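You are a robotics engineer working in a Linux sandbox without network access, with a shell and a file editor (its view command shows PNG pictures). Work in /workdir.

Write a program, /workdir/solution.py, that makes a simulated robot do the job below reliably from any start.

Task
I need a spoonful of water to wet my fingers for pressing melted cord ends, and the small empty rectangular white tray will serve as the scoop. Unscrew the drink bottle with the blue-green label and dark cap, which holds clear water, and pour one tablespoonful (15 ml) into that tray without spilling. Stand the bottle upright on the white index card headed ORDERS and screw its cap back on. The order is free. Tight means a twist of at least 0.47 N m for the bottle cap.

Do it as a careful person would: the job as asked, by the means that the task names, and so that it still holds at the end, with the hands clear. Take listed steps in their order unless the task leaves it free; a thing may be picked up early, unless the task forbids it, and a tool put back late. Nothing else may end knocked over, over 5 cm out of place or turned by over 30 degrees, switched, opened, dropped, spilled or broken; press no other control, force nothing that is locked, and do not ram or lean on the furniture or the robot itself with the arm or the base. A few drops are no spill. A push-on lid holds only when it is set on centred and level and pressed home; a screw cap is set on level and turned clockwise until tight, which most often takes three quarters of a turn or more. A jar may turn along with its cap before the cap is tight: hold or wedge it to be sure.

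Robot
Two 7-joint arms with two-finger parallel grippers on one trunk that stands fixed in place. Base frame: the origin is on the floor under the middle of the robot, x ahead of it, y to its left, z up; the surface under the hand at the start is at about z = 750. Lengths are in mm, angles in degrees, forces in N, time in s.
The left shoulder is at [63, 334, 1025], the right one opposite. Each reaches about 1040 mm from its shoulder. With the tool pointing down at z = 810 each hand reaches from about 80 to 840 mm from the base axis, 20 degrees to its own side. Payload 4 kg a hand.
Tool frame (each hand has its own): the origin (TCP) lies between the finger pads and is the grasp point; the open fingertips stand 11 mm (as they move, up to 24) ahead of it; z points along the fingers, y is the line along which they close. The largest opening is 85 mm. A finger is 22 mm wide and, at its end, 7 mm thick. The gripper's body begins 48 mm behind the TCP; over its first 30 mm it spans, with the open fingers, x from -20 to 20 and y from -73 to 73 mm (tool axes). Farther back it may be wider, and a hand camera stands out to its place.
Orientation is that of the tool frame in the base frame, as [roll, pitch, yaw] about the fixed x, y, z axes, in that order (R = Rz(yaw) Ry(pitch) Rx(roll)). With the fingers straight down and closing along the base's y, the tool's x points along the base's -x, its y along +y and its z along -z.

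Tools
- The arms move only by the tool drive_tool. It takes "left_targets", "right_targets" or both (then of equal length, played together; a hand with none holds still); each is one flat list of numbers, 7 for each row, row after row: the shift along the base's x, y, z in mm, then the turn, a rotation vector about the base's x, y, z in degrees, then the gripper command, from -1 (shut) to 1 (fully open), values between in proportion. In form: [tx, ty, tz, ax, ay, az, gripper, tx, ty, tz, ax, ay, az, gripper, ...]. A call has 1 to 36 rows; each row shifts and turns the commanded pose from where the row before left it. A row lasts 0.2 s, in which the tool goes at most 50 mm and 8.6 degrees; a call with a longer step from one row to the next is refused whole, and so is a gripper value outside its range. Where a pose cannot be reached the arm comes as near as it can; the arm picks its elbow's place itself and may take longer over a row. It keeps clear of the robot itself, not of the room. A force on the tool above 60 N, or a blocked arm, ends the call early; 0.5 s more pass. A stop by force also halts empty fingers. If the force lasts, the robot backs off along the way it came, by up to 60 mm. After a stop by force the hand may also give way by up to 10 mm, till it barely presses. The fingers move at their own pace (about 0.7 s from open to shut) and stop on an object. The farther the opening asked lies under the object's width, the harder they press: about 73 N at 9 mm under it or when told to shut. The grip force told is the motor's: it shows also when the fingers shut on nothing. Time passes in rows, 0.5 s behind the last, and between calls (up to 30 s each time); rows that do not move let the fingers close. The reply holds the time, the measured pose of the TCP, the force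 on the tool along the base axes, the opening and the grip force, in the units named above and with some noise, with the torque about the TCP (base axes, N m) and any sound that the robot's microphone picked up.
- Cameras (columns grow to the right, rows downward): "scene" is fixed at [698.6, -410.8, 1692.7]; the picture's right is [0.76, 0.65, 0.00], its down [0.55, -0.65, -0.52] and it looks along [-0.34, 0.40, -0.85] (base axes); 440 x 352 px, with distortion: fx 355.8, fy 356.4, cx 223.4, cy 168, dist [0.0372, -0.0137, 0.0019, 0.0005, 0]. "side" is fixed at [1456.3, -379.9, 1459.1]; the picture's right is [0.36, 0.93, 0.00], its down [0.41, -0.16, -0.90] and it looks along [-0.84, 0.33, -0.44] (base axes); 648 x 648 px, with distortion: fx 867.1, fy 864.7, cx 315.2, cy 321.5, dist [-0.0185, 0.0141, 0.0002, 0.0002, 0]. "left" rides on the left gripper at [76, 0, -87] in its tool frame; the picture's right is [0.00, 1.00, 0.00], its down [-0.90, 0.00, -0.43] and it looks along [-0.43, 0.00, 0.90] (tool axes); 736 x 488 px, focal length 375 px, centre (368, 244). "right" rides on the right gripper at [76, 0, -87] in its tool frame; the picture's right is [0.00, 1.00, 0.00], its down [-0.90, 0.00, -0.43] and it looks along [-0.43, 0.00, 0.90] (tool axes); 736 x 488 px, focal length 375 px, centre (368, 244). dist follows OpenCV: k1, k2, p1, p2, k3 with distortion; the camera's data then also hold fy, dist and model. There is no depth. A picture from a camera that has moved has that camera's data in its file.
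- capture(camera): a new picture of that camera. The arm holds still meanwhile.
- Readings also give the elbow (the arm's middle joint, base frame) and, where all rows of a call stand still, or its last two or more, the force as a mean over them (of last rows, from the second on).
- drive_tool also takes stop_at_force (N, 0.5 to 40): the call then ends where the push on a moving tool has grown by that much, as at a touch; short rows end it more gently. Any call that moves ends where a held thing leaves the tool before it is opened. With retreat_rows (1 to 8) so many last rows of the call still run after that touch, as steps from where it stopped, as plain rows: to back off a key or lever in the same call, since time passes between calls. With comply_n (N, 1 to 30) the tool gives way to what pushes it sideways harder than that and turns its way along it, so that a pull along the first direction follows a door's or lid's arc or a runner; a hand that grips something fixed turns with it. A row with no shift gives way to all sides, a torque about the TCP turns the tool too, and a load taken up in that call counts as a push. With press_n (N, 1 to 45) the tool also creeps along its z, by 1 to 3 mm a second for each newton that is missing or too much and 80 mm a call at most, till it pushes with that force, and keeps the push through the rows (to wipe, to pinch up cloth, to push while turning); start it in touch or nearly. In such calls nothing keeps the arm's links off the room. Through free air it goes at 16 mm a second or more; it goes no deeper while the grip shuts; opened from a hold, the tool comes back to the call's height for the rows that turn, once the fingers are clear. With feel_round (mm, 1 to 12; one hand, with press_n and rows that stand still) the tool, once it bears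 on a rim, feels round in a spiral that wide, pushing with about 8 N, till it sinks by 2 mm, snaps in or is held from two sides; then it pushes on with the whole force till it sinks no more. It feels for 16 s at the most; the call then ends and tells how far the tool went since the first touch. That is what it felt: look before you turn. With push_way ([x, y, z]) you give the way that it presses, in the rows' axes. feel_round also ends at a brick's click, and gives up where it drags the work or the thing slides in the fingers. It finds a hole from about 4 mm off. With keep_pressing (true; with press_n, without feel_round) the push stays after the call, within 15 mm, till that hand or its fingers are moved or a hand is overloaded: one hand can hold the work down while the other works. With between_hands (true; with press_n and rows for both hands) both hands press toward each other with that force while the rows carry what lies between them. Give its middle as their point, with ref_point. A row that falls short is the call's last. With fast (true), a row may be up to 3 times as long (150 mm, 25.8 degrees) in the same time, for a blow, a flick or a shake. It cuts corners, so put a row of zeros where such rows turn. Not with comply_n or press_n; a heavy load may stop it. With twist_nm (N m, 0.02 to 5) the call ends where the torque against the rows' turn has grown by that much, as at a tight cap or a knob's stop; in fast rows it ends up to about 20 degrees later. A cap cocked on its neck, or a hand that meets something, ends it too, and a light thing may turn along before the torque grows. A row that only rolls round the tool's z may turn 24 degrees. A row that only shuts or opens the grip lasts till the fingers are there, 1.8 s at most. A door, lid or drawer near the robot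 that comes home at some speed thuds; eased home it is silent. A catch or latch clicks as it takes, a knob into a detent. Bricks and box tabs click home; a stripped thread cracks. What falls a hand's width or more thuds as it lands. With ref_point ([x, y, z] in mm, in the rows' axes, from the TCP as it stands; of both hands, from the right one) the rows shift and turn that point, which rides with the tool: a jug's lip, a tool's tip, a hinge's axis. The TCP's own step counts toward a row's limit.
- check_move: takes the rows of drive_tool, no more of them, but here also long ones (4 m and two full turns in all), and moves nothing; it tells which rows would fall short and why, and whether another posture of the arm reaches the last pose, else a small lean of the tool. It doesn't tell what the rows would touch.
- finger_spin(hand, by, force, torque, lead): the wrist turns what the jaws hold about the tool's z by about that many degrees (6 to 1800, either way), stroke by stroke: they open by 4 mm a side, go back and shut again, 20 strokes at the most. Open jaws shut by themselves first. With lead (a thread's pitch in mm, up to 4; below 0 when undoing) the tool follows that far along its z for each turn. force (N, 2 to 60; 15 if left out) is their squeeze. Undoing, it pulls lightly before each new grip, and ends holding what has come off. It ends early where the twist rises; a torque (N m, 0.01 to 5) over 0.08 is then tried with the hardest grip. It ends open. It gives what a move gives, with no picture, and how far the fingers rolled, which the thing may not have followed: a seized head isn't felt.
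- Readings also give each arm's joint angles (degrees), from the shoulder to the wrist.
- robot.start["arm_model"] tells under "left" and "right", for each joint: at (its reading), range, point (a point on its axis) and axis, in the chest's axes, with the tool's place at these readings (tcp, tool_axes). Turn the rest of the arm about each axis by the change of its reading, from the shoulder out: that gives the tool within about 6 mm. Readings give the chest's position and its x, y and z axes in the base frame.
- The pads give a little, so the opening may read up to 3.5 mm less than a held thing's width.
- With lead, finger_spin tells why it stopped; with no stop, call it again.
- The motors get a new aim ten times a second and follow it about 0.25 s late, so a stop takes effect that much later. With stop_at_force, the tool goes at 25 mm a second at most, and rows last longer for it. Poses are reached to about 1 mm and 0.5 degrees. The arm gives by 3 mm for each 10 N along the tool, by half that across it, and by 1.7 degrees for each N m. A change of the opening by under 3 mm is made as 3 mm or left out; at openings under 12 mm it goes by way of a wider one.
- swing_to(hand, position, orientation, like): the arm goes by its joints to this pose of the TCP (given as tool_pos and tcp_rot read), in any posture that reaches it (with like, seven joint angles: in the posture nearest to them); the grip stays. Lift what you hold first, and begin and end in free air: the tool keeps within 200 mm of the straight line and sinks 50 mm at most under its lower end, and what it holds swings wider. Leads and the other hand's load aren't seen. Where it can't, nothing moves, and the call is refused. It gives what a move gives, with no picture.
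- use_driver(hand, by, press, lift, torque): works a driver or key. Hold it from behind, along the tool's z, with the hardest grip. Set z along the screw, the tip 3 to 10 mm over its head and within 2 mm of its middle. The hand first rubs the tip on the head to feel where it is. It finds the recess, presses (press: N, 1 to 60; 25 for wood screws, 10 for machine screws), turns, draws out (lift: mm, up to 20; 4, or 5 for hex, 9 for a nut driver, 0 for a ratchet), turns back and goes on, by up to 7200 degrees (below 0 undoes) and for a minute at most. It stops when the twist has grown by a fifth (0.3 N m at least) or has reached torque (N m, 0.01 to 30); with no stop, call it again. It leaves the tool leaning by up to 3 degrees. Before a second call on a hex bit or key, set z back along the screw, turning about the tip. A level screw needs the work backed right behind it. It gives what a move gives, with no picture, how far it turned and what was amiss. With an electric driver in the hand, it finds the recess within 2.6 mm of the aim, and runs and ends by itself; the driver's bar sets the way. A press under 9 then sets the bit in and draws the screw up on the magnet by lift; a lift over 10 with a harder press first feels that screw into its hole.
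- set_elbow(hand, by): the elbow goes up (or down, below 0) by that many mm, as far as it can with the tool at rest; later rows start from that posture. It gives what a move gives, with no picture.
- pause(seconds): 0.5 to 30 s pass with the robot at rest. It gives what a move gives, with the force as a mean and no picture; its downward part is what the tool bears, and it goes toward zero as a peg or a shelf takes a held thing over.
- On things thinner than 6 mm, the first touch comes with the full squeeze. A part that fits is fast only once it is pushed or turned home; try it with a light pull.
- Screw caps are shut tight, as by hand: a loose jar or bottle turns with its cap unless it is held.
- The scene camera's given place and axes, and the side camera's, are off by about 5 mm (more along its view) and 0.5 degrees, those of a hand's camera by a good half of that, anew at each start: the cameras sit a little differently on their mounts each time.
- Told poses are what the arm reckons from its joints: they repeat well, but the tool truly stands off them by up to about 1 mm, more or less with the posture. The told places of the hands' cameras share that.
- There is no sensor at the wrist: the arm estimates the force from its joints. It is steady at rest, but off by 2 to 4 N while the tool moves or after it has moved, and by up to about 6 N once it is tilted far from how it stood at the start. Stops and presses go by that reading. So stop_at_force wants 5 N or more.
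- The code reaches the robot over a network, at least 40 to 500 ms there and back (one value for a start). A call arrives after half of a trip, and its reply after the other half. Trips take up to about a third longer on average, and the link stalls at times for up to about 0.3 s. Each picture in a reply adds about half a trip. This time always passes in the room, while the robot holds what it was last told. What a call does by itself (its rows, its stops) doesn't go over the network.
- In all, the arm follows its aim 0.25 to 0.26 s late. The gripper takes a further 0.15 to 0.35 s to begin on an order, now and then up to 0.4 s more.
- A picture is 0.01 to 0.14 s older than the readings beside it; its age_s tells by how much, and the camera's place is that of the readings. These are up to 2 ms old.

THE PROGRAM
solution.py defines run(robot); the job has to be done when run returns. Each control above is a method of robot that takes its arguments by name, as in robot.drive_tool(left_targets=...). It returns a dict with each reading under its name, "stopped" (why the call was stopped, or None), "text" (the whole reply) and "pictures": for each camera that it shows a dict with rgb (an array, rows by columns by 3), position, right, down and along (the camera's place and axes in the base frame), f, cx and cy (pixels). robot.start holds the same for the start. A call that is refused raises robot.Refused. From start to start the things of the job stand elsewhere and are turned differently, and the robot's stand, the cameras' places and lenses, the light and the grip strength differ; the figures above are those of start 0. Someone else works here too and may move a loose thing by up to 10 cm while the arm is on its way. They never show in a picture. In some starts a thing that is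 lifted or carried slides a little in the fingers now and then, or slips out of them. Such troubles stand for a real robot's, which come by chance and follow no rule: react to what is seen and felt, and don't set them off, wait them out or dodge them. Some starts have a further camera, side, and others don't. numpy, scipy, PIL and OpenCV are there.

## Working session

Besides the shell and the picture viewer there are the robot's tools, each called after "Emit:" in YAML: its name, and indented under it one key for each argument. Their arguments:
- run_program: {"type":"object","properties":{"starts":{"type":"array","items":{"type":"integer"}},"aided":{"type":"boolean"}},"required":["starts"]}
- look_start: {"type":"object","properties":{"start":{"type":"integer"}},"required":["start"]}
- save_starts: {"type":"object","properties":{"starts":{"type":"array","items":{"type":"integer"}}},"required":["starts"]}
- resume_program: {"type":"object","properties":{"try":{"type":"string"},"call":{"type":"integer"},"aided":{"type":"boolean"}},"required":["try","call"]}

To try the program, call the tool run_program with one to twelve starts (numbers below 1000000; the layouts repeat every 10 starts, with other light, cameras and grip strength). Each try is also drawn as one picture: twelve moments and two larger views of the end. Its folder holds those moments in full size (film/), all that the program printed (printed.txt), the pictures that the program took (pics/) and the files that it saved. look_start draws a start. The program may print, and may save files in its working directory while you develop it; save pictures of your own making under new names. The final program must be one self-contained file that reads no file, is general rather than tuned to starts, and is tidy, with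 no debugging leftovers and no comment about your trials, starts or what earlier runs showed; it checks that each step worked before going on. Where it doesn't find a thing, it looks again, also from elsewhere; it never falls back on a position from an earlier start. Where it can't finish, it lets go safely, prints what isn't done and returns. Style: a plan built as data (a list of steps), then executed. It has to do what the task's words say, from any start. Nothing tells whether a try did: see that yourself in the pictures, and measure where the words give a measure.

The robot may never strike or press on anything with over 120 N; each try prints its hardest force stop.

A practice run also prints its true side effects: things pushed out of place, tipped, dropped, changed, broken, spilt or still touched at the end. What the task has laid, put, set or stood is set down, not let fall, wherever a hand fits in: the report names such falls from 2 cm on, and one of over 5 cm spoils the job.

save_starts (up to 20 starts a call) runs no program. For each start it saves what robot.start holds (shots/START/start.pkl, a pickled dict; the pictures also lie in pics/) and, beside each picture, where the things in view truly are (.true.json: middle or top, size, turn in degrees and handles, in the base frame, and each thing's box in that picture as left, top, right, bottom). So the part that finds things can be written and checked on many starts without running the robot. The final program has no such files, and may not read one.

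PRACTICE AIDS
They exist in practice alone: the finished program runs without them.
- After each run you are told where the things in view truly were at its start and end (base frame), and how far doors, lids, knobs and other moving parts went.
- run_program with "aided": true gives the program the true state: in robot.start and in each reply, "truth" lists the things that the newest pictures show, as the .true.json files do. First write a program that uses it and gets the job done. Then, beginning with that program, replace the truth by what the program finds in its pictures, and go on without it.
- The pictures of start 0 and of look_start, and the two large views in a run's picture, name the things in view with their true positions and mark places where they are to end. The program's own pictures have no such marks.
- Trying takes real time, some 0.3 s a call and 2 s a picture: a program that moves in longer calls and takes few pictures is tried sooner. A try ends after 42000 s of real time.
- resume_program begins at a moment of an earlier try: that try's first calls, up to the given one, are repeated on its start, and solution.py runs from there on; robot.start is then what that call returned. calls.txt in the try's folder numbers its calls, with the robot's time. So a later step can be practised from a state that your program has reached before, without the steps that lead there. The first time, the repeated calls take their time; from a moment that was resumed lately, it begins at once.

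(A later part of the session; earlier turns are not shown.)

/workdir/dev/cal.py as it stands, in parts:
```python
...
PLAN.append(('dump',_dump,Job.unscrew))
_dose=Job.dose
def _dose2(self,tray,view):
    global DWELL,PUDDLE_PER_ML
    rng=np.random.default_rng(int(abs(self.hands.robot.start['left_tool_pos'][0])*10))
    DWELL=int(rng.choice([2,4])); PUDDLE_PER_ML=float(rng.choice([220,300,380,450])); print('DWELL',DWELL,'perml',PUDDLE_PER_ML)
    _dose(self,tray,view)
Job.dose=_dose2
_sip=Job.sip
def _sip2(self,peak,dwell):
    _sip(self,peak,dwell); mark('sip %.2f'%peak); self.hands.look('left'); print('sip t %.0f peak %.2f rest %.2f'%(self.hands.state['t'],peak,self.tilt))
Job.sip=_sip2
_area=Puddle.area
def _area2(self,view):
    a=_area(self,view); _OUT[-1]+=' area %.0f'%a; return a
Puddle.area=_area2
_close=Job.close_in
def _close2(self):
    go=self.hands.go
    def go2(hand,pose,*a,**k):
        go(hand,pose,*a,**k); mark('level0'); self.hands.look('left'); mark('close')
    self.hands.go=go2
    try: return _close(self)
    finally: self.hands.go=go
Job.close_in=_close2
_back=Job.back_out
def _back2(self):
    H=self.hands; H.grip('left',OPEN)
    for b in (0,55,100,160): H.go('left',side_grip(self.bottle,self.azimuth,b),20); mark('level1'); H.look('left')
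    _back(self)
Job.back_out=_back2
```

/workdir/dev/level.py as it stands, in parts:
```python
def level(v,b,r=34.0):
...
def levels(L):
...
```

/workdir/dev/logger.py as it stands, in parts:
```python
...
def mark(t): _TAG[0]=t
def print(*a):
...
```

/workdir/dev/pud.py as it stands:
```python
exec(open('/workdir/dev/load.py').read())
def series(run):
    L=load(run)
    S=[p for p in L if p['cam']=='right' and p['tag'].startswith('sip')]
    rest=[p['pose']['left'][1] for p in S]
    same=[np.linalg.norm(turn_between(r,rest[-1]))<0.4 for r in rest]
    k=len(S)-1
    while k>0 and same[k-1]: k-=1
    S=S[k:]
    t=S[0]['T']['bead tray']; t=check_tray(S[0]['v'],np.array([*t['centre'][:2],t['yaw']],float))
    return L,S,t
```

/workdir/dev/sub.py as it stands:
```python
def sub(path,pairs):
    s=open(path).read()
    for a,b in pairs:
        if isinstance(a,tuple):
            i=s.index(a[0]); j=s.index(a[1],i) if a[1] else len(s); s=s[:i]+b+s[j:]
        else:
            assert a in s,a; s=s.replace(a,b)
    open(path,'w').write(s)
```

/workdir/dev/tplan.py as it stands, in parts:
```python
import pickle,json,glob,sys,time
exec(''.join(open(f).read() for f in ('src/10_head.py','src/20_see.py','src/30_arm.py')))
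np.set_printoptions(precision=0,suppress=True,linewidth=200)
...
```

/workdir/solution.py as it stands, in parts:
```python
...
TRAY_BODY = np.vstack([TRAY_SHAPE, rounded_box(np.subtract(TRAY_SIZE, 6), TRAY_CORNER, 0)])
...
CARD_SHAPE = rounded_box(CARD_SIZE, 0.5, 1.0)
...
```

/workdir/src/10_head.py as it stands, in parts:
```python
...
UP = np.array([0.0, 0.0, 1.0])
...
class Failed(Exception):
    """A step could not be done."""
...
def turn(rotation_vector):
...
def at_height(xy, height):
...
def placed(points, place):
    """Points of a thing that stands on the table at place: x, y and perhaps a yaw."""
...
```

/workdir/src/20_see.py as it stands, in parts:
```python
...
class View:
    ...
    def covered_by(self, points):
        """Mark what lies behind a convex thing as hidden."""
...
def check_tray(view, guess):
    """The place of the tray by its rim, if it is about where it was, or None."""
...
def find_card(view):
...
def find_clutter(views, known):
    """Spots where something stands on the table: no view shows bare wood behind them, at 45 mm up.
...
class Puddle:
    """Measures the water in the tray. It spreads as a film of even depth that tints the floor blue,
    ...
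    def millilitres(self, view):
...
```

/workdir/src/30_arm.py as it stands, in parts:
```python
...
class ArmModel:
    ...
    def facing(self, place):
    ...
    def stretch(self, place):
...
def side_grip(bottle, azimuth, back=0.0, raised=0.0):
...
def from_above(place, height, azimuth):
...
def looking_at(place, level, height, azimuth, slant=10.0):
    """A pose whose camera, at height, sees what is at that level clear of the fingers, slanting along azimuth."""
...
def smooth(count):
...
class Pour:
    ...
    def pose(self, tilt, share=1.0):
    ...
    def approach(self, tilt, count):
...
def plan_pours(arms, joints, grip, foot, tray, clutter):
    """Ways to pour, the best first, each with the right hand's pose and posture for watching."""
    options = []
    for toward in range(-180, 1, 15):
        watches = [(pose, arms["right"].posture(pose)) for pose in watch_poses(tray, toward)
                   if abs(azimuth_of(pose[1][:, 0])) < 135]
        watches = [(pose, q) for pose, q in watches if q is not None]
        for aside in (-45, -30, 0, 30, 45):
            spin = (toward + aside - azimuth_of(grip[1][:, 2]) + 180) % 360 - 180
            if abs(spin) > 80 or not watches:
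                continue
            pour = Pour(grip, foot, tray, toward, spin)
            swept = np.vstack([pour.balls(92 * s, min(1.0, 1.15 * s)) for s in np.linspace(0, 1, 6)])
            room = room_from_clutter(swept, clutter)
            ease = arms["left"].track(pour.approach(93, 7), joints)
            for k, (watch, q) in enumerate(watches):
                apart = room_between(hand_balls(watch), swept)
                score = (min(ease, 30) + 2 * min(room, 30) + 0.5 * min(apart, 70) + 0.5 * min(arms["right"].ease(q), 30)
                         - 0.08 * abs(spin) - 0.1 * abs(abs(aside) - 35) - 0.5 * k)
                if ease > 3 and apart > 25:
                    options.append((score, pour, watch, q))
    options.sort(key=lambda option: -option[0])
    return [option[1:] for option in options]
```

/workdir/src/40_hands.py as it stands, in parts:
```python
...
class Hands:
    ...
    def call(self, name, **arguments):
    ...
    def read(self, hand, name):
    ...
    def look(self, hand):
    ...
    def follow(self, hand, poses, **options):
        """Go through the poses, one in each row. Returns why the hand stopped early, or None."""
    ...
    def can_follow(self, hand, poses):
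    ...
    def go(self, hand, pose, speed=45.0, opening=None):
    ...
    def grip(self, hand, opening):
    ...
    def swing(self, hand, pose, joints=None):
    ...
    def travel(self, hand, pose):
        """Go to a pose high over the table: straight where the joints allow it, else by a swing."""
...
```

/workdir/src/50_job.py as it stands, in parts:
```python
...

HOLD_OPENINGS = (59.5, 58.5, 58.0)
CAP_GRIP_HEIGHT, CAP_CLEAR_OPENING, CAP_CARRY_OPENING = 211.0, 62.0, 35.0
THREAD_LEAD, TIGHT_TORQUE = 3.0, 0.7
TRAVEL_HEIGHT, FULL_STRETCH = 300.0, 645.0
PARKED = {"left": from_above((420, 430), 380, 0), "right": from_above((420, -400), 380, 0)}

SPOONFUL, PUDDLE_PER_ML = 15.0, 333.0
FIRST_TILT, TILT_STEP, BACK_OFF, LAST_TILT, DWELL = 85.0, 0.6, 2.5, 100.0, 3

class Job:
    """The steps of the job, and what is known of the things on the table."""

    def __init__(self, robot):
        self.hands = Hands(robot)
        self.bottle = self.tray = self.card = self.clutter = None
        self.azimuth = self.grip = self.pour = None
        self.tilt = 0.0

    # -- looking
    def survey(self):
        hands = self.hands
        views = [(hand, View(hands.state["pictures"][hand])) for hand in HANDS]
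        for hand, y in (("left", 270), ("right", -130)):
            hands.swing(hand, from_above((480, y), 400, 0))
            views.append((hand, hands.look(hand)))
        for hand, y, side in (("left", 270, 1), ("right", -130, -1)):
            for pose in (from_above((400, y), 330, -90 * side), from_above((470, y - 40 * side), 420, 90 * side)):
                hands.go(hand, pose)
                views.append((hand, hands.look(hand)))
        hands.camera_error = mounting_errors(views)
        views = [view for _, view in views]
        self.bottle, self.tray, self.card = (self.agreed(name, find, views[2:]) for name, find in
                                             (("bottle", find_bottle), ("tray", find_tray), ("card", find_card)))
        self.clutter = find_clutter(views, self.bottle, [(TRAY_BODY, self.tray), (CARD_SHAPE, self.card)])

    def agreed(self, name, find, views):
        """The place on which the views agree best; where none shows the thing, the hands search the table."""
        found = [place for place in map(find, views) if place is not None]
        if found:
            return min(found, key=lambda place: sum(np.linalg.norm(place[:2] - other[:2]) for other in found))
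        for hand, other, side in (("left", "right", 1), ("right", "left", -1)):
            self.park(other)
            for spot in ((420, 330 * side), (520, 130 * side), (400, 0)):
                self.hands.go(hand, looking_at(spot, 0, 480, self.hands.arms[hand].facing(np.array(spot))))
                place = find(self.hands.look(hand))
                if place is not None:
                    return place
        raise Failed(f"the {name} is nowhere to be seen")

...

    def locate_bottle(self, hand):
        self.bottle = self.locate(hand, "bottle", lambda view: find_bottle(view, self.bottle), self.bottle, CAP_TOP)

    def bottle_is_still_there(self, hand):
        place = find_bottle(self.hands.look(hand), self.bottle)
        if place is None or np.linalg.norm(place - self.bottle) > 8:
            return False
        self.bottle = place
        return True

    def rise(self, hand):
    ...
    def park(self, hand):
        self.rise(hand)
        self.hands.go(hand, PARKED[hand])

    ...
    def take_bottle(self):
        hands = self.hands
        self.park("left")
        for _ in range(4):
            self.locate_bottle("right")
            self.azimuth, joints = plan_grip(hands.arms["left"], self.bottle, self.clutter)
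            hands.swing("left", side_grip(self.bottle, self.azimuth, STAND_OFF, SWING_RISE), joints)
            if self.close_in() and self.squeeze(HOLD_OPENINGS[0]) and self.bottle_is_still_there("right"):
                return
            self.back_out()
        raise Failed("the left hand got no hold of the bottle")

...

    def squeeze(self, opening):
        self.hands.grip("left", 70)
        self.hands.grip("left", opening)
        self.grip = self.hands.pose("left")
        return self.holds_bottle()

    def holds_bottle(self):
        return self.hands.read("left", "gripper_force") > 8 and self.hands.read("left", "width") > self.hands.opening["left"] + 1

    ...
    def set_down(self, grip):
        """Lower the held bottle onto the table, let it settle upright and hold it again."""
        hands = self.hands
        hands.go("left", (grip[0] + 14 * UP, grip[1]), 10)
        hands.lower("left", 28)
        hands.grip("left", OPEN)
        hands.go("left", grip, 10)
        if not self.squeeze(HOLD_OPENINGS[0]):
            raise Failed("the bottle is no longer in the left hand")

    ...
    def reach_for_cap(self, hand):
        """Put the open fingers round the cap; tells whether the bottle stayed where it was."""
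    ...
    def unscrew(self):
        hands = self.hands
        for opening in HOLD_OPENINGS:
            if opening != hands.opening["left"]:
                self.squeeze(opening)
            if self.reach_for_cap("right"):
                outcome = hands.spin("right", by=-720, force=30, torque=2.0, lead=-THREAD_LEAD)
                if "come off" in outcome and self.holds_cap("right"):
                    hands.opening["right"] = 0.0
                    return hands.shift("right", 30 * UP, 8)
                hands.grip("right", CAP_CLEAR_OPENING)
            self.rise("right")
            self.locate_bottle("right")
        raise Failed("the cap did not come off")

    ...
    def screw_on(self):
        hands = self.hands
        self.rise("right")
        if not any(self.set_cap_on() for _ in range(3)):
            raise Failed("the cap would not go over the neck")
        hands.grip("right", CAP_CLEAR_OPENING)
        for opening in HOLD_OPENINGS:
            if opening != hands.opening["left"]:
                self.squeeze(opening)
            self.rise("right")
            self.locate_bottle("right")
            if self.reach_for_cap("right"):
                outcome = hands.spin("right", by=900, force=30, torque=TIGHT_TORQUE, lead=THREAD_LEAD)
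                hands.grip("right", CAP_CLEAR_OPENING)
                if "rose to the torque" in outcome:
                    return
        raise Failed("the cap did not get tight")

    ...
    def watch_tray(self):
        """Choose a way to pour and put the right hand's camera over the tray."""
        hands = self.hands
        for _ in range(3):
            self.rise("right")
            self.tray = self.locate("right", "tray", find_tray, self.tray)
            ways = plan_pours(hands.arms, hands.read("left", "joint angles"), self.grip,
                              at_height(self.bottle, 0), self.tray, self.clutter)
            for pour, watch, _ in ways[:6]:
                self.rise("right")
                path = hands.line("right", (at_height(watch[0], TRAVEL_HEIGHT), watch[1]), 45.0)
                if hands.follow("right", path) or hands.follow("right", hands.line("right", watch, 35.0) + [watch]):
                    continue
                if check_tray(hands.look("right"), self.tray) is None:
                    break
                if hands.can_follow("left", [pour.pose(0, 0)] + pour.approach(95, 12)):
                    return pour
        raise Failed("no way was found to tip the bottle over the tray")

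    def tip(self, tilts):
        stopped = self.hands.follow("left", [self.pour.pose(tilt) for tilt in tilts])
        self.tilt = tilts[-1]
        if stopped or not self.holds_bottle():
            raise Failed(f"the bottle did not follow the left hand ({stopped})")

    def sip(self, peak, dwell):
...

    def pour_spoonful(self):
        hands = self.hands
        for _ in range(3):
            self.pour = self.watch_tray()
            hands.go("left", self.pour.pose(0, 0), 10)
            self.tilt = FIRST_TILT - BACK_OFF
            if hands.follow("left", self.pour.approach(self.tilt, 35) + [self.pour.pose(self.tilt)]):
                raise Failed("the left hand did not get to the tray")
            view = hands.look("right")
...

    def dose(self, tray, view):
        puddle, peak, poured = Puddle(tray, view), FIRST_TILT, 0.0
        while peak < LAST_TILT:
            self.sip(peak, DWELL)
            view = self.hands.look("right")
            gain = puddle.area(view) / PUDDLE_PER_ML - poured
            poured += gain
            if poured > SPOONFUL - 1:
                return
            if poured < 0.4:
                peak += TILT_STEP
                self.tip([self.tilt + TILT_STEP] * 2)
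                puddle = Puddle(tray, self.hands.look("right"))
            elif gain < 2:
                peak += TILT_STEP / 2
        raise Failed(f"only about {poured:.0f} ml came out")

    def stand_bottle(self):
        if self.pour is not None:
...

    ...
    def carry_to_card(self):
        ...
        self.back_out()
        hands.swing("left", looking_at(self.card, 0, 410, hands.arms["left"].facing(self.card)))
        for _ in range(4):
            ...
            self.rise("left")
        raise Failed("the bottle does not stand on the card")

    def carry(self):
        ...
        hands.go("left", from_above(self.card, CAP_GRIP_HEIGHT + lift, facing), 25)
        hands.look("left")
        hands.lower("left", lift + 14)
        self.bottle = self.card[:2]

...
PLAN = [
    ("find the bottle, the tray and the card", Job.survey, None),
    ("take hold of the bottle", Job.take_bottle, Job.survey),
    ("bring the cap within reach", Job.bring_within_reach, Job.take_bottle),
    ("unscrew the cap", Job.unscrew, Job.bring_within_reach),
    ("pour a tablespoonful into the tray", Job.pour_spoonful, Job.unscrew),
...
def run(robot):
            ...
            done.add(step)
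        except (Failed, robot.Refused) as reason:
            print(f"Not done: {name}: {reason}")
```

```bash
cd /workdir && python3 - <<'E'
exec(open('dev/sub.py').read())
sub('src/50_job.py',[
('HOLD_OPENINGS = (59.5, 58.5, 58.0)','HOLD_OPENINGS, HOLD_FORCES = (61.5, 60.2, 59.0, 58.0, 57.0), (21.0, 30.0, 38.0)'),
('3.0, 0.7','3.0, 0.75'),
(('SPOONFUL, PUDDLE','class Job'),'''SPOONFUL = 15.0
FIRST_TILT, LAST_TILT, TILT_STEP, BACK_OFF = 84.0, 100.0, 0.9, 2.5


'''),
('''        self.tilt = 0.0
''','''        self.tilt, self.hold = 0.0, 0
'''),
('''from_above((400, y), 330, -90 * side), from_above((470, y - 40 * side), 420, 90 * side)):
                hands.go(hand, pose)''','''from_above((400, y), 330, -88 * side), from_above((470, y - 40 * side), 420, 88 * side)):
                hands.travel(hand, pose)'''),
('find_clutter(views, self.bottle, [(TRAY_BODY, self.tray), (CARD_SHAPE, self.card)])','find_clutter(views, [(BOTTLE_BODY, self.bottle), (TRAY_BODY, self.tray), (CARD_SHAPE, self.card)])'),
(('        for hand, other, side in (("left"','    def locate_bottle'),'''        for hand, other, spot in (("left", "right", (430, 280)), ("right", "left", (430, -150)), ("right", "left", (480, 50))):
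            self.park(other)
            try:
                return self.locate(hand, name, find, np.array(spot))
            except Failed:
                continue
        raise Failed(f"the {name} is nowhere to be seen")

    def locate(self, hand, name, find, last, level=0.0):
        """Look for a thing from above where it last was, then at a slant from several sides."""
        hands, arm = self.hands, self.hands.arms[hand]
        lean = 1 if arm.stretch(last) > 430 else -1
        self.rise(hand)
        for height, swerve, slant in ((410, 0, 10 * lean), (450, 0, 25 * lean), (450, 65, 28), (450, -65, 28), (500, 0, 10)):
            try:
                hands.travel(hand, looking_at(last, level, height, arm.facing(last) + swerve, slant))
            except Failed:
                continue
            place = find(hands.look(hand))
            if place is not None:
                return place
        raise Failed(f"the {name} is no longer to be seen")

    def locate_card(self):
        def find(view):
            return find_card(view.covered_by(placed(BOTTLE_BODY, self.bottle)))

        self.card = self.locate("left", "card", find, self.card)

'''),
('self.hands.go(hand, PARKED[hand])','self.hands.travel(hand, PARKED[hand])'),
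('self.squeeze(HOLD_OPENINGS[0]) and','self.squeeze() and'),
('self.squeeze(HOLD_OPENINGS[0]):','self.squeeze():'),
(('    def squeeze(','    def holds_bottle'),'''    def squeeze(self, force=HOLD_FORCES[0]):
        """Close the left hand no farther than that force needs, since the bottle is thin."""
        hands = self.hands
        for self.hold in range(self.hold, len(HOLD_OPENINGS)):
            hands.grip("left", 68)
            hands.grip("left", HOLD_OPENINGS[self.hold])
            if hands.read("left", "gripper_force") > force:
                break
        self.grip = hands.pose("left")
        return self.holds_bottle()

'''),
('''        for opening in HOLD_OPENINGS:
            if opening != hands.opening["left"]:
                self.squeeze(opening)
''','''        for force in HOLD_FORCES:
            if hands.read("left", "gripper_force") < force - 4:
                self.squeeze(force)
'''),
('''                hands.grip("right", CAP_CLEAR_OPENING)
            self.rise("right")
            self.locate_bottle("right")''','''                hands.grip("right", CAP_CLEAR_OPENING)
            self.locate_bottle("right")'''),
('''            self.rise("right")
            self.locate_bottle("right")
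            if self.reach''','''            self.locate_bottle("right")
            if self.reach'''),
('''        self.rise("right")
        if not any''','''        if not any'''),
('''            self.rise("right")
            return False
        self.bottle = foot''','''            return False
        self.bottle = foot'''),
(('        for _ in range(3):\n            self.rise("right")\n            self.tray','        raise Failed("no way was found'),'''        for _ in range(3):
            self.tray = self.locate("right", "tray", find_tray, self.tray)
            ways = plan_pours(hands.arms, hands.read("left", "joint angles"), self.grip,
                              at_height(self.bottle, 0), self.tray, self.clutter)
            for pour, watch in ways[:6]:
                try:
                    self.rise("right")
                    hands.travel("right", (at_height(watch[0], TRAVEL_HEIGHT), watch[1]))
                    hands.go("right", watch, 35)
                except Failed:
                    continue
                if check_tray(hands.look("right"), self.tray) is None:
                    break
                if hands.can_follow("left", [pour.pose(0, 0)] + pour.approach(95, 12)):
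                    return pour
'''),
(('    def tip(','    def pour_spoonful'),'''    def sip(self, peak):
        """Tip the bottle to peak for a moment, and back far enough to stop the flow."""
        start, rest = self.tilt, peak - BACK_OFF
        tilts = [*(start + (peak - start) * smooth(4)), peak, peak, *(peak - BACK_OFF * smooth(4)), rest, rest]
        stopped = self.hands.follow("left", [self.pour.pose(tilt) for tilt in tilts])
        self.tilt = rest
        if stopped or not self.holds_bottle():
            raise Failed(f"the bottle did not follow the left hand ({stopped})")

'''),
(('    def dose(','    def stand_bottle'),'''    def dose(self, tray, view):
        puddle, peak, poured = Puddle(tray, view), FIRST_TILT, 0.0
        while peak < LAST_TILT:
            self.sip(peak)
            view = self.hands.look("right")
            before, poured = poured, puddle.millilitres(view)
            if poured > SPOONFUL - 0.8:
                return
            if poured < 0.1:
                puddle = Puddle(tray, view)
                peak += TILT_STEP
            else:
                wanted = min(SPOONFUL - poured, 3.0)
                peak += np.clip(0.2 * (wanted - 0.55 * (poured - before)), -0.3, 0.6)
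        raise Failed(f"only about {poured:.0f} ml came out")

'''),
(('        hands.swing("left", looking_at','        raise Failed("the bottle does not stand'),'''        self.locate_card()
        for _ in range(4):
            self.locate_bottle("left")
            if self.reach_for_cap("left"):
                hands.grip("left", CAP_CARRY_OPENING)
                self.carry()
                hands.grip("left", CAP_CLEAR_OPENING)
                self.locate_bottle("left")
                self.locate_card()
                if np.linalg.norm(self.bottle - self.card[:2]) < 10:
                    return
'''),
('''        hands.look("left")
        hands.lower''','''        hands.lower'''),
('except (Failed, robot.Refused) as reason','except Failed as reason'),
])
sub('src/30_arm.py',[('options.append((score, pour, watch, q))','options.append((score, pour, watch))'),("each with the right hand's pose and posture for watching","each with the right hand's pose for watching")])
sub('dev/cal.py',[
(('_dose=Job.dose','_close=Job'),'''_dose=Job.dose
def _dose2(self,tray,view):
    global SPOONFUL
    rng=np.random.default_rng(int(abs(self.hands.robot.start['left_tool_pos'][0])*10))
    SPOONFUL=float(rng.choice([12,14,15,15])); print('GOAL',SPOONFUL,'toward',self.pour.toward,'spin %.0f'%self.pour.spin); print('sips')
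    _dose(self,tray,view)
Job.dose=_dose2
_sip=Job.sip
def _sip2(self,peak):
    _sip(self,peak); mark('sip %.2f'%peak); _OUT[-1]+=' %.1f:'%peak
Job.sip=_sip2
_ml=Puddle.millilitres
def _ml2(self,view):
    a=_ml(self,view); _OUT[-1]+='%.1f'%a; return a
Puddle.millilitres=_ml2
_screw=Job.screw_on
def _proof(self):
    H=self.hands
    def yaw():
        r=H.call('capture',camera='right'); T=[t for t in r.get('truth',[]) if t['name'] in('bottle cap','sports drink bottle') and t['centre'][0]<700]
        return [(t['yaw'],t['tilt']) for t in T]
    self.rise('right'); self.locate_bottle('right'); self.reach_for_cap('right'); H.grip('right',0); a=yaw(); m0=H.read('right','moment')[2]
    out=[]
    for k in range(5):
        P=H.aim['right']; H.follow('right',[(P[0],turn(-UP*1.0*s)@P[1]) for s in (0.5,1,1,1,1)]); m=H.read('right','moment')[2]-m0; out.append((round(m,2),yaw()))
        if abs(m)>0.6: break
    print('proof',a,out); H.grip('right',62)
PLAN.insert(7,('proof',_proof,Job.screw_on))
'''),
("        go(hand,pose,*a,**k); mark('level0'); self.hands.look('left'); mark('close')","        go(hand,pose,*a,**k)\n        if np.linalg.norm(pose[0][:2]-self.bottle)>80: mark('level0'); self.hands.look('left'); mark('close')"),
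("    for b in (0,55,100,160): H.go('left',side_grip(self.bottle,self.azimuth,b),20); mark('level1'); H.look('left')\n","    for b in (100,160): H.go('left',side_grip(self.bottle,self.azimuth,b),20); mark('level1'); H.look('left')\n    mark('card')\n"),
])
E
dev/build.sh dev/cal.py dev/logger.py; python3 - <<'E'
exec(open('/workdir/dev/pud.py').read())
L,S,t=series('008_start46'); P=Puddle(t,S[0]['v']); print([round(P.millilitres(p['v']),1) for p in S], P.floor.sum()/4)
for p in L:
    if p['n'] in (162,172,177):
        b=p['T']['sports drink bottle']['centre'][:2] if 'sports drink bottle' in p['T'] else (493,127)
        print(p['n'],find_card(p['v'].covered_by(placed(BOTTLE_BODY,b))))
E
```

```text
[np.float64(0.0), np.float64(0.5), np.float64(0.6), np.float64(1.6), np.float64(2.9), np.float64(5.6), np.float64(6.9), np.float64(8.9), np.float64(10.5), np.float64(13.6)] 8854.75
162 [308.26132017 250.88673272 152.55672841]
172 [309.04874059 251.51355851 152.56199666]
177 None
```

Emit:
run_program:
  starts: [50,51,52,53,54,55,57,58,59]
  aided: true

```text
start 50: the program ran to its end; ended at 429 s after 183 calls; force stops 0; side effects: none; picture: runs/009_start50/film.png
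truly, at the start (base frame, mm): sports drink bottle middle [522.0, -91.0, 852.0], turned 133.0 degrees; bead tray middle [499.0, -247.0, 759.0], turned -153.0 degrees; index card middle [421.0, 361.0, 751.0], turned -162.0 degrees; bottle cap middle [522.0, -91.0, 950.0], turned 133.0 degrees; shaker lid middle [677.0, 185.0, 831.0], turned -52.0 degrees; pepper dial middle [676.0, 186.0, 830.0], turned to 90.0 degrees (shut 0.0, open 90.0); shaker lid middle [706.0, 148.0, 831.0], turned -70.0 degrees; salt dial middle [707.0, 148.0, 830.0], turned to 0.0 degrees (shut 0.0, open 90.0); pepper shaker middle [677.0, 185.0, 791.0], turned -52.0 degrees; paracord middle [630.0, 103.0, 753.0]; salt shaker middle [706.0, 148.0, 791.0], turned -70.0 degrees
truly, at the end (base frame, mm): sports drink bottle middle [422.0, 360.0, 854.0], turned -169.0 degrees; bead tray middle [498.0, -246.0, 759.0], turned -153.0 degrees; index card middle [421.0, 361.0, 751.0], turned -162.0 degrees; paracord middle [653.0, -365.0, 753.0]; bottle cap middle [422.0, 360.0, 952.0], turned 86.0 degrees; beaded sleeve middle [724.0, -301.0, 758.0], turned 130.0 degrees; paracord offcut middle [571.0, -506.0, 752.0]; right sunglasses arm middle [761.0, -144.0, 773.0], turned to 0.0 degrees (shut 0.0, open 90.0); left sunglasses arm middle [746.0, -24.0, 773.0], turned to -0.0 degrees (shut 0.0, open 82.0); sunglasses middle [820.0, -74.0, 771.0], turned -82.0 degrees; paracord middle [630.0, 103.0, 753.0]; paracord offcut middle [566.0, 476.0, 752.0]; sports drink bottle middle [902.0, -140.0, 852.0], turned -80.0 degrees; bottle cap middle [902.0, -140.0, 950.0], turned -80.0 degrees
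truly, parts that move: pepper dial turns from 0 (shut) to 90 (open) degrees: 90 at the start, 90 to 90 on the way, 90 at the end; salt dial turns from 0 (shut) to 90 (open) degrees: 0 at the start, 0 to 0 on the way, 0 at the end; right sunglasses arm turns from 0 (shut) to 90 (open) degrees: 0 at the start, 0 to 0 on the way, 0 at the end; left sunglasses arm turns from 0 (shut) to 82 (open) degrees: -0 at the start, -0 to -0 on the way, -0 at the end; gas lever slides from 0 (shut) to 3 (open) mm: -0 at the start, -0 to -0 on the way, -0 at the end; spark wheel turns from 0 (shut) to 360 (open) degrees: 0 at the start, 0 to 0 on the way, 0 at the end

start 51: the program ran to its end; ended at 477 s after 195 calls; force stops 0; side effects: none; picture: runs/009_start51/film.png
truly, at the start (base frame, mm): sports drink bottle middle [520.0, 50.0, 852.0], turned -57.0 degrees; bead tray middle [332.0, -115.0, 759.0], turned 159.0 degrees; index card middle [452.0, 343.0, 751.0], turned -115.0 degrees; bottle cap middle [520.0, 50.0, 950.0], turned -57.0 degrees; shaker lid middle [677.0, 135.0, 831.0], turned -52.0 degrees; shaker lid middle [706.0, 98.0, 831.0], turned -70.0 degrees; pepper dial middle [676.0, 136.0, 830.0], turned to 90.0 degrees (shut 0.0, open 90.0); salt dial middle [707.0, 98.0, 830.0], turned to 0.0 degrees (shut 0.0, open 90.0); paracord middle [630.0, 53.0, 753.0]
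truly, at the end (base frame, mm): sports drink bottle middle [452.0, 339.0, 854.0], turned -39.0 degrees; bead tray middle [350.0, -213.0, 759.0], turned 161.0 degrees; index card middle [452.0, 343.0, 751.0], turned -115.0 degrees; bottle cap middle [452.0, 339.0, 952.0], turned -126.0 degrees; paracord offcut middle [566.0, 426.0, 752.0]; paracord middle [630.0, 53.0, 753.0]
truly, parts that move: pepper dial turns from 0 (shut) to 90 (open) degrees: 90 at the start, 90 to 90 on the way, 90 at the end; salt dial turns from 0 (shut) to 90 (open) degrees: 0 at the start, 0 to 0 on the way, 0 at the end; left sunglasses arm turns from 0 (shut) to 82 (open) degrees: -0 at the start, -0 to -0 on the way, -0 at the end; right sunglasses arm turns from 0 (shut) to 90 (open) degrees: 0 at the start, 0 to 0 on the way, 0 at the end

start 52: the program ran to its end; ended at 456 s after 196 calls; force stops 0; side effects: bead tray tipped; spilled 95 ml or g; bead tray was pushed out of place; bead tray is still touched; something was spilt; picture: runs/009_start52/film.png
truly, at the start (base frame, mm): sports drink bottle middle [501.0, 56.0, 852.0], turned 73.0 degrees; bead tray middle [423.0, -96.0, 759.0], turned 31.0 degrees; index card middle [416.0, 293.0, 751.0], turned -145.0 degrees; bottle cap middle [501.0, 56.0, 950.0], turned 73.0 degrees; shaker lid middle [626.0, 186.0, 831.0], turned -52.0 degrees; pepper dial middle [626.0, 186.0, 830.0], turned to 90.0 degrees (shut 0.0, open 90.0); shaker lid middle [656.0, 148.0, 831.0], turned -70.0 degrees; salt dial middle [657.0, 148.0, 830.0], turned to 0.0 degrees (shut 0.0, open 90.0); pepper shaker middle [626.0, 186.0, 791.0], turned -52.0 degrees
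truly, at the end (base frame, mm): sports drink bottle middle [414.0, 294.0, 854.0], turned 109.0 degrees; bead tray middle [460.0, -158.0, 882.0], turned 31.0 degrees; index card middle [416.0, 293.0, 751.0], turned -145.0 degrees; bottle cap middle [414.0, 294.0, 952.0], turned 1.0 degrees; right sunglasses arm middle [711.0, -144.0, 773.0], turned to 0.0 degrees (shut 0.0, open 90.0); left sunglasses arm middle [696.0, -23.0, 773.0], turned to -0.0 degrees (shut 0.0, open 82.0); paracord middle [580.0, 103.0, 753.0]; beaded sleeve middle [675.0, -301.0, 758.0], turned 130.0 degrees; paracord middle [603.0, -365.0, 753.0]; lighter middle [679.0, -297.0, 758.0], turned 130.0 degrees; spark wheel middle [705.0, -272.0, 758.0], turned to 0.0 degrees (shut 0.0, open 360.0); shaker lid middle [656.0, 148.0, 831.0], turned -70.0 degrees; salt dial middle [657.0, 148.0, 830.0], turned to 0.0 degrees (shut 0.0, open 90.0); sunglasses middle [770.0, -74.0, 771.0], turned -82.0 degrees; salt shaker middle [656.0, 148.0, 791.0], turned -70.0 degrees; shaker lid middle [626.0, 186.0, 831.0], turned -52.0 degrees
truly, parts that move: pepper dial turns from 0 (shut) to 90 (open) degrees: 90 at the start, 90 to 90 on the way, 90 at the end; salt dial turns from 0 (shut) to 90 (open) degrees: 0 at the start, 0 to 0 on the way, 0 at the end; right sunglasses arm turns from 0 (shut) to 90 (open) degrees: 0 at the start, 0 to 0 on the way, 0 at the end; left sunglasses arm turns from 0 (shut) to 82 (open) degrees: -0 at the start, -0 to -0 on the way, -0 at the end; gas lever slides from 0 (shut) to 3 (open) mm: -0 at the start, -0 to -0 on the way, -0 at the end; spark wheel turns from 0 (shut) to 360 (open) degrees: 0 at the start, 0 to 0 on the way, 0 at the end

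start 53: the program ran to its end; ended at 433 s after 200 calls; force stops 0; side effects: spilled 54 ml or g; bead tray was pushed out of place; bead tray is still touched; something was spilt; picture: runs/009_start53/film.png
truly, at the start (base frame, mm): sports drink bottle middle [490.0, -19.0, 852.0], turned 40.0 degrees; bead tray middle [295.0, -270.0, 759.0], turned 64.0 degrees; index card middle [370.0, 280.0, 751.0], turned -89.0 degrees; bottle cap middle [490.0, -19.0, 950.0], turned 40.0 degrees
truly, at the end (base frame, mm): sports drink bottle middle [370.0, 281.0, 854.0], turned 74.0 degrees; bead tray middle [303.0, -273.0, 790.0], turned 65.0 degrees; index card middle [370.0, 280.0, 751.0], turned -89.0 degrees; bottle cap middle [370.0, 281.0, 952.0], turned -20.0 degrees; paracord middle [603.0, -365.0, 753.0]; paracord offcut middle [521.0, -506.0, 752.0]; beaded sleeve middle [674.0, -301.0, 758.0], turned 130.0 degrees; lighter middle [679.0, -297.0, 758.0], turned 130.0 degrees; spark wheel middle [705.0, -272.0, 758.0], turned to 0.0 degrees (shut 0.0, open 360.0); paracord offcut middle [516.0, 476.0, 752.0]; right sunglasses arm middle [711.0, -144.0, 773.0], turned to 0.0 degrees (shut 0.0, open 90.0); shaker lid middle [627.0, 185.0, 831.0], turned -52.0 degrees; pepper dial middle [626.0, 186.0, 830.0], turned to 90.0 degrees (shut 0.0, open 90.0); left sunglasses arm middle [696.0, -24.0, 773.0], turned to -0.0 degrees (shut 0.0, open 82.0)
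truly, parts that move: pepper dial turns from 0 (shut) to 90 (open) degrees: 90 at the start, 90 to 90 on the way, 90 at the end; salt dial turns from 0 (shut) to 90 (open) degrees: 0 at the start, 0 to 0 on the way, 0 at the end; right sunglasses arm turns from 0 (shut) to 90 (open) degrees: 0 at the start, 0 to 0 on the way, 0 at the end; left sunglasses arm turns from 0 (shut) to 82 (open) degrees: -0 at the start, -0 to -0 on the way, -0 at the end; gas lever slides from 0 (shut) to 3 (open) mm: -0 at the start, -0 to -0 on the way, -0 at the end; spark wheel turns from 0 (shut) to 360 (open) degrees: 0 at the start, 0 to 0 on the way, 0 at the end

start 54: the program ran to its end; ended at 400 s after 176 calls; force stops 0; side effects: bead tray tipped; spilled 44 ml or g; bead tray was pushed out of place; bead tray is still touched; something was spilt; picture: runs/009_start54/film.png
truly, at the start (base frame, mm): sports drink bottle middle [532.0, -56.0, 852.0], turned -63.0 degrees; bead tray middle [515.0, -226.0, 759.0], turned -42.0 degrees; index card middle [367.0, 30.0, 751.0], turned -113.0 degrees; bottle cap middle [532.0, -56.0, 950.0], turned -63.0 degrees
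truly, at the end (base frame, mm): sports drink bottle middle [367.0, 31.0, 854.0], turned -71.0 degrees; bead tray middle [588.0, -293.0, 866.0], turned 137.0 degrees; index card middle [367.0, 30.0, 751.0], turned -113.0 degrees; paracord middle [653.0, -415.0, 753.0]; beaded sleeve middle [724.0, -351.0, 758.0], turned 130.0 degrees; right sunglasses arm middle [761.0, -194.0, 773.0], turned to 0.0 degrees (shut 0.0, open 90.0); left sunglasses arm middle [746.0, -74.0, 773.0], turned to -0.0 degrees (shut 0.0, open 82.0); sunglasses middle [820.0, -124.0, 771.0], turned -82.0 degrees; paracord offcut middle [571.0, -556.0, 752.0]; bottle cap middle [902.0, -190.0, 950.0], turned -80.0 degrees; bottle cap middle [367.0, 31.0, 952.0], turned -165.0 degrees; candle lid middle [800.0, -500.0, 791.0], turned -90.0 degrees; sports drink bottle middle [902.0, -190.0, 852.0], turned -80.0 degrees; paracord middle [630.0, 53.0, 753.0]; candle tin middle [800.0, -500.0, 771.0], turned -90.0 degrees; shaker lid middle [706.0, 98.0, 831.0], turned -70.0 degrees
truly, parts that move: pepper dial turns from 0 (shut) to 90 (open) degrees: 90 at the start, 90 to 90 on the way, 90 at the end; salt dial turns from 0 (shut) to 90 (open) degrees: 0 at the start, 0 to 0 on the way, 0 at the end; left sunglasses arm turns from 0 (shut) to 82 (open) degrees: -0 at the start, -0 to -0 on the way, -0 at the end; right sunglasses arm turns from 0 (shut) to 90 (open) degrees: 0 at the start, 0 to 0 on the way, 0 at the end; gas lever slides from 0 (shut) to 3 (open) mm: -0 at the start, -0 to -0 on the way, -0 at the end; spark wheel turns from 0 (shut) to 360 (open) degrees: 0 at the start, 0 to 0 on the way, 0 at the end

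start 55: the program ran to its end; ended at 430 s after 169 calls; force stops 0; side effects: bead tray tipped; spilled 24 ml or g; bead tray was pushed out of place; bead tray is still touched; something was spilt; picture: runs/009_start55/film.png
truly, at the start (base frame, mm): sports drink bottle middle [511.0, -101.0, 852.0], turned -177.0 degrees; bead tray middle [468.0, -304.0, 759.0], turned -166.0 degrees; index card middle [420.0, 321.0, 751.0], turned 84.0 degrees; bottle cap middle [511.0, -101.0, 950.0], turned -177.0 degrees; shaker lid middle [626.0, 136.0, 831.0], turned -52.0 degrees; pepper dial middle [626.0, 136.0, 830.0], turned to 90.0 degrees (shut 0.0, open 90.0); shaker lid middle [656.0, 98.0, 831.0], turned -70.0 degrees; salt dial middle [657.0, 98.0, 830.0], turned to 0.0 degrees (shut 0.0, open 90.0); pepper shaker middle [626.0, 136.0, 791.0], turned -52.0 degrees; paracord middle [580.0, 53.0, 753.0]; salt shaker middle [656.0, 98.0, 791.0], turned -70.0 degrees
truly, at the end (base frame, mm): sports drink bottle middle [420.0, 319.0, 854.0], turned -133.0 degrees; bead tray middle [485.0, -374.0, 882.0], turned -167.0 degrees; index card middle [420.0, 321.0, 751.0], turned 84.0 degrees; bottle cap middle [420.0, 319.0, 952.0], turned 134.0 degrees; paracord middle [603.0, -415.0, 753.0]; beaded sleeve middle [675.0, -351.0, 758.0], turned 130.0 degrees; lighter middle [679.0, -347.0, 758.0], turned 130.0 degrees; paracord offcut middle [521.0, -556.0, 752.0]; right sunglasses arm middle [711.0, -194.0, 773.0], turned to 0.0 degrees (shut 0.0, open 90.0); left sunglasses arm middle [696.0, -73.0, 773.0], turned to -0.0 degrees (shut 0.0, open 82.0); paracord offcut middle [516.0, 426.0, 752.0]; sunglasses middle [770.0, -124.0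, 771.0], turned -82.0 degrees; bottle cap middle [852.0, -189.0, 950.0], turned -80.0 degrees; sports drink bottle middle [852.0, -189.0, 852.0], turned -80.0 degrees; paracord middle [580.0, 53.0, 753.0]
truly, parts that move: pepper dial turns from 0 (shut) to 90 (open) degrees: 90 at the start, 90 to 90 on the way, 90 at the end; salt dial turns from 0 (shut) to 90 (open) degrees: 0 at the start, 0 to 0 on the way, 0 at the end; left sunglasses arm turns from 0 (shut) to 82 (open) degrees: -0 at the start, -0 to -0 on the way, -0 at the end; right sunglasses arm turns from 0 (shut) to 90 (open) degrees: 0 at the start, 0 to 0 on the way, 0 at the end; gas lever slides from 0 (shut) to 3 (open) mm: -0 at the start, -0 to -0 on the way, -0 at the end; spark wheel turns from 0 (shut) to 360 (open) degrees: 0 at the start, 0 to 0 on the way, 0 at the end

start 57: the program ran to its end; ended at 391 s after 166 calls; force stops 0; side effects: bead tray tipped; spilled 20 ml or g; bead tray was pushed out of place; bead tray is still touched; something was spilt; picture: runs/009_start57/film.png
truly, at the start (base frame, mm): sports drink bottle middle [540.0, 141.0, 852.0], turned 52.0 degrees; bead tray middle [378.0, 26.0, 759.0], turned 139.0 degrees; index card middle [415.0, 443.0, 751.0], turned -133.0 degrees; bottle cap middle [540.0, 141.0, 950.0], turned 52.0 degrees; shaker lid middle [677.0, 235.0, 831.0], turned -52.0 degrees; pepper dial middle [676.0, 236.0, 830.0], turned to 90.0 degrees (shut 0.0, open 90.0); paracord middle [630.0, 153.0, 753.0]
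truly, at the end (base frame, mm): sports drink bottle middle [414.0, 443.0, 854.0], turned 109.0 degrees; bead tray middle [449.0, -36.0, 865.0], turned -41.0 degrees; index card middle [415.0, 443.0, 751.0], turned -133.0 degrees; bottle cap middle [414.0, 443.0, 952.0], turned 4.0 degrees; paracord middle [630.0, 153.0, 753.0]; left sunglasses arm middle [746.0, 26.0, 773.0], turned to -0.0 degrees (shut 0.0, open 82.0); shaker lid middle [706.0, 198.0, 831.0], turned -70.0 degrees; salt dial middle [707.0, 198.0, 830.0], turned to 0.0 degrees (shut 0.0, open 90.0); shaker lid middle [677.0, 235.0, 831.0], turned -52.0 degrees; pepper dial middle [676.0, 236.0, 830.0], turned to 90.0 degrees (shut 0.0, open 90.0); salt shaker middle [706.0, 198.0, 791.0], turned -70.0 degrees; right sunglasses arm middle [761.0, -94.0, 773.0], turned to 0.0 degrees (shut 0.0, open 90.0); pepper shaker middle [677.0, 235.0, 791.0], turned -52.0 degrees; paracord middle [653.0, -315.0, 753.0]; beaded sleeve middle [725.0, -251.0, 758.0], turned 130.0 degrees; paracord offcut middle [566.0, 526.0, 752.0]
truly, parts that move: pepper dial turns from 0 (shut) to 90 (open) degrees: 90 at the start, 90 to 90 on the way, 90 at the end; salt dial turns from 0 (shut) to 90 (open) degrees: 0 at the start, 0 to 0 on the way, 0 at the end; left sunglasses arm turns from 0 (shut) to 82 (open) degrees: -0 at the start, -0 to -0 on the way, -0 at the end; right sunglasses arm turns from 0 (shut) to 90 (open) degrees: 0 at the start, 0 to 0 on the way, 0 at the end; spark wheel turns from 0 (shut) to 360 (open) degrees: 0 at the start, 0 to 0 on the way, 0 at the end

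start 58: the program ran to its end; ended at 390 s after 164 calls; force stops 0; side effects: bead tray tipped; spilled 14 ml or g; bead tray was pushed out of place; bead tray is still touched; something was spilt; picture: runs/009_start58/film.png
truly, at the start (base frame, mm): sports drink bottle middle [542.0, -49.0, 852.0], turned 158.0 degrees; bead tray middle [333.0, -198.0, 759.0], turned -173.0 degrees; index card middle [459.0, 321.0, 751.0], turned -60.0 degrees; bottle cap middle [542.0, -49.0, 950.0], turned 158.0 degrees; shaker lid middle [677.0, 135.0, 831.0], turned -52.0 degrees; pepper dial middle [676.0, 136.0, 830.0], turned to 90.0 degrees (shut 0.0, open 90.0); shaker lid middle [706.0, 98.0, 831.0], turned -70.0 degrees; salt dial middle [707.0, 98.0, 830.0], turned to 0.0 degrees (shut 0.0, open 90.0); pepper shaker middle [677.0, 135.0, 791.0], turned -52.0 degrees
truly, at the end (base frame, mm): sports drink bottle middle [459.0, 319.0, 854.0], turned -168.0 degrees; bead tray middle [341.0, -270.0, 881.0], turned -174.0 degrees; index card middle [459.0, 321.0, 751.0], turned -60.0 degrees; bottle cap middle [459.0, 319.0, 952.0], turned 102.0 degrees; paracord middle [653.0, -415.0, 753.0]; paracord offcut middle [566.0, 426.0, 752.0]; paracord middle [630.0, 53.0, 753.0]; right sunglasses arm middle [761.0, -194.0, 773.0], turned to 0.0 degrees (shut 0.0, open 90.0)
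truly, parts that move: pepper dial turns from 0 (shut) to 90 (open) degrees: 90 at the start, 90 to 90 on the way, 90 at the end; salt dial turns from 0 (shut) to 90 (open) degrees: 0 at the start, 0 to 0 on the way, 0 at the end; left sunglasses arm turns from 0 (shut) to 82 (open) degrees: -0 at the start, -0 to -0 on the way, -0 at the end; right sunglasses arm turns from 0 (shut) to 90 (open) degrees: 0 at the start, 0 to 0 on the way, 0 at the end; gas lever slides from 0 (shut) to 3 (open) mm: -0 at the start, -0 to -0 on the way, -0 at the end; spark wheel turns from 0 (shut) to 360 (open) degrees: 0 at the start, 0 to 0 on the way, 0 at the end

start 59: the program ran to its end; ended at 446 s after 196 calls; force stops 0; side effects: spilled 95 ml or g; something was spilt; picture: runs/009_start59/film.png
truly, at the start (base frame, mm): sports drink bottle middle [494.0, 22.0, 852.0], turned 161.0 degrees; bead tray middle [474.0, -124.0, 759.0], turned 72.0 degrees; index card middle [286.0, 25.0, 751.0], turned 105.0 degrees; bottle cap middle [494.0, 22.0, 950.0], turned 161.0 degrees; shaker lid middle [627.0, 185.0, 831.0], turned -52.0 degrees; pepper dial middle [626.0, 186.0, 830.0], turned to 90.0 degrees (shut 0.0, open 90.0); shaker lid middle [656.0, 148.0, 831.0], turned -70.0 degrees; salt dial middle [657.0, 148.0, 830.0], turned to 0.0 degrees (shut 0.0, open 90.0); pepper shaker middle [627.0, 185.0, 791.0], turned -52.0 degrees; paracord middle [580.0, 103.0, 753.0]; salt shaker middle [656.0, 148.0, 791.0], turned -70.0 degrees
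truly, at the end (base frame, mm): sports drink bottle middle [284.0, 29.0, 854.0], turned 149.0 degrees; bead tray middle [503.0, -133.0, 761.0], turned 72.0 degrees; index card middle [286.0, 25.0, 751.0], turned 105.0 degrees; right sunglasses arm middle [711.0, -144.0, 773.0], turned to 0.0 degrees (shut 0.0, open 90.0); left sunglasses arm middle [696.0, -24.0, 773.0], turned to -0.0 degrees (shut 0.0, open 82.0); gas lever middle [698.0, -271.0, 758.0], slid to -0.0 (shut 0.0, open 3.0); beaded sleeve middle [674.0, -301.0, 758.0], turned 130.0 degrees; lighter middle [679.0, -297.0, 758.0], turned 130.0 degrees; spark wheel middle [705.0, -272.0, 758.0], turned to 0.0 degrees (shut 0.0, open 360.0); paracord middle [603.0, -365.0, 753.0]; paracord middle [580.0, 103.0, 753.0]; sunglasses middle [770.0, -74.0, 771.0], turned -82.0 degrees; bottle cap middle [284.0, 29.0, 952.0], turned 53.0 degrees; shaker lid middle [656.0, 148.0, 831.0], turned -70.0 degrees; salt dial middle [657.0, 148.0, 830.0], turned to 0.0 degrees (shut 0.0, open 90.0); salt shaker middle [656.0, 148.0, 791.0], turned -70.0 degrees
truly, parts that move: pepper dial turns from 0 (shut) to 90 (open) degrees: 90 at the start, 90 to 90 on the way, 90 at the end; salt dial turns from 0 (shut) to 90 (open) degrees: 0 at the start, 0 to 0 on the way, 0 at the end; right sunglasses arm turns from 0 (shut) to 90 (open) degrees: 0 at the start, 0 to 0 on the way, 0 at the end; left sunglasses arm turns from 0 (shut) to 82 (open) degrees: -0 at the start, -0 to -0 on the way, -0 at the end; gas lever slides from 0 (shut) to 3 (open) mm: -0 at the start, -0 to -0 on the way, -0 at the end; spark wheel turns from 0 (shut) to 360 (open) degrees: 0 at the start, 0 to 0 on the way, 0 at the end
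```

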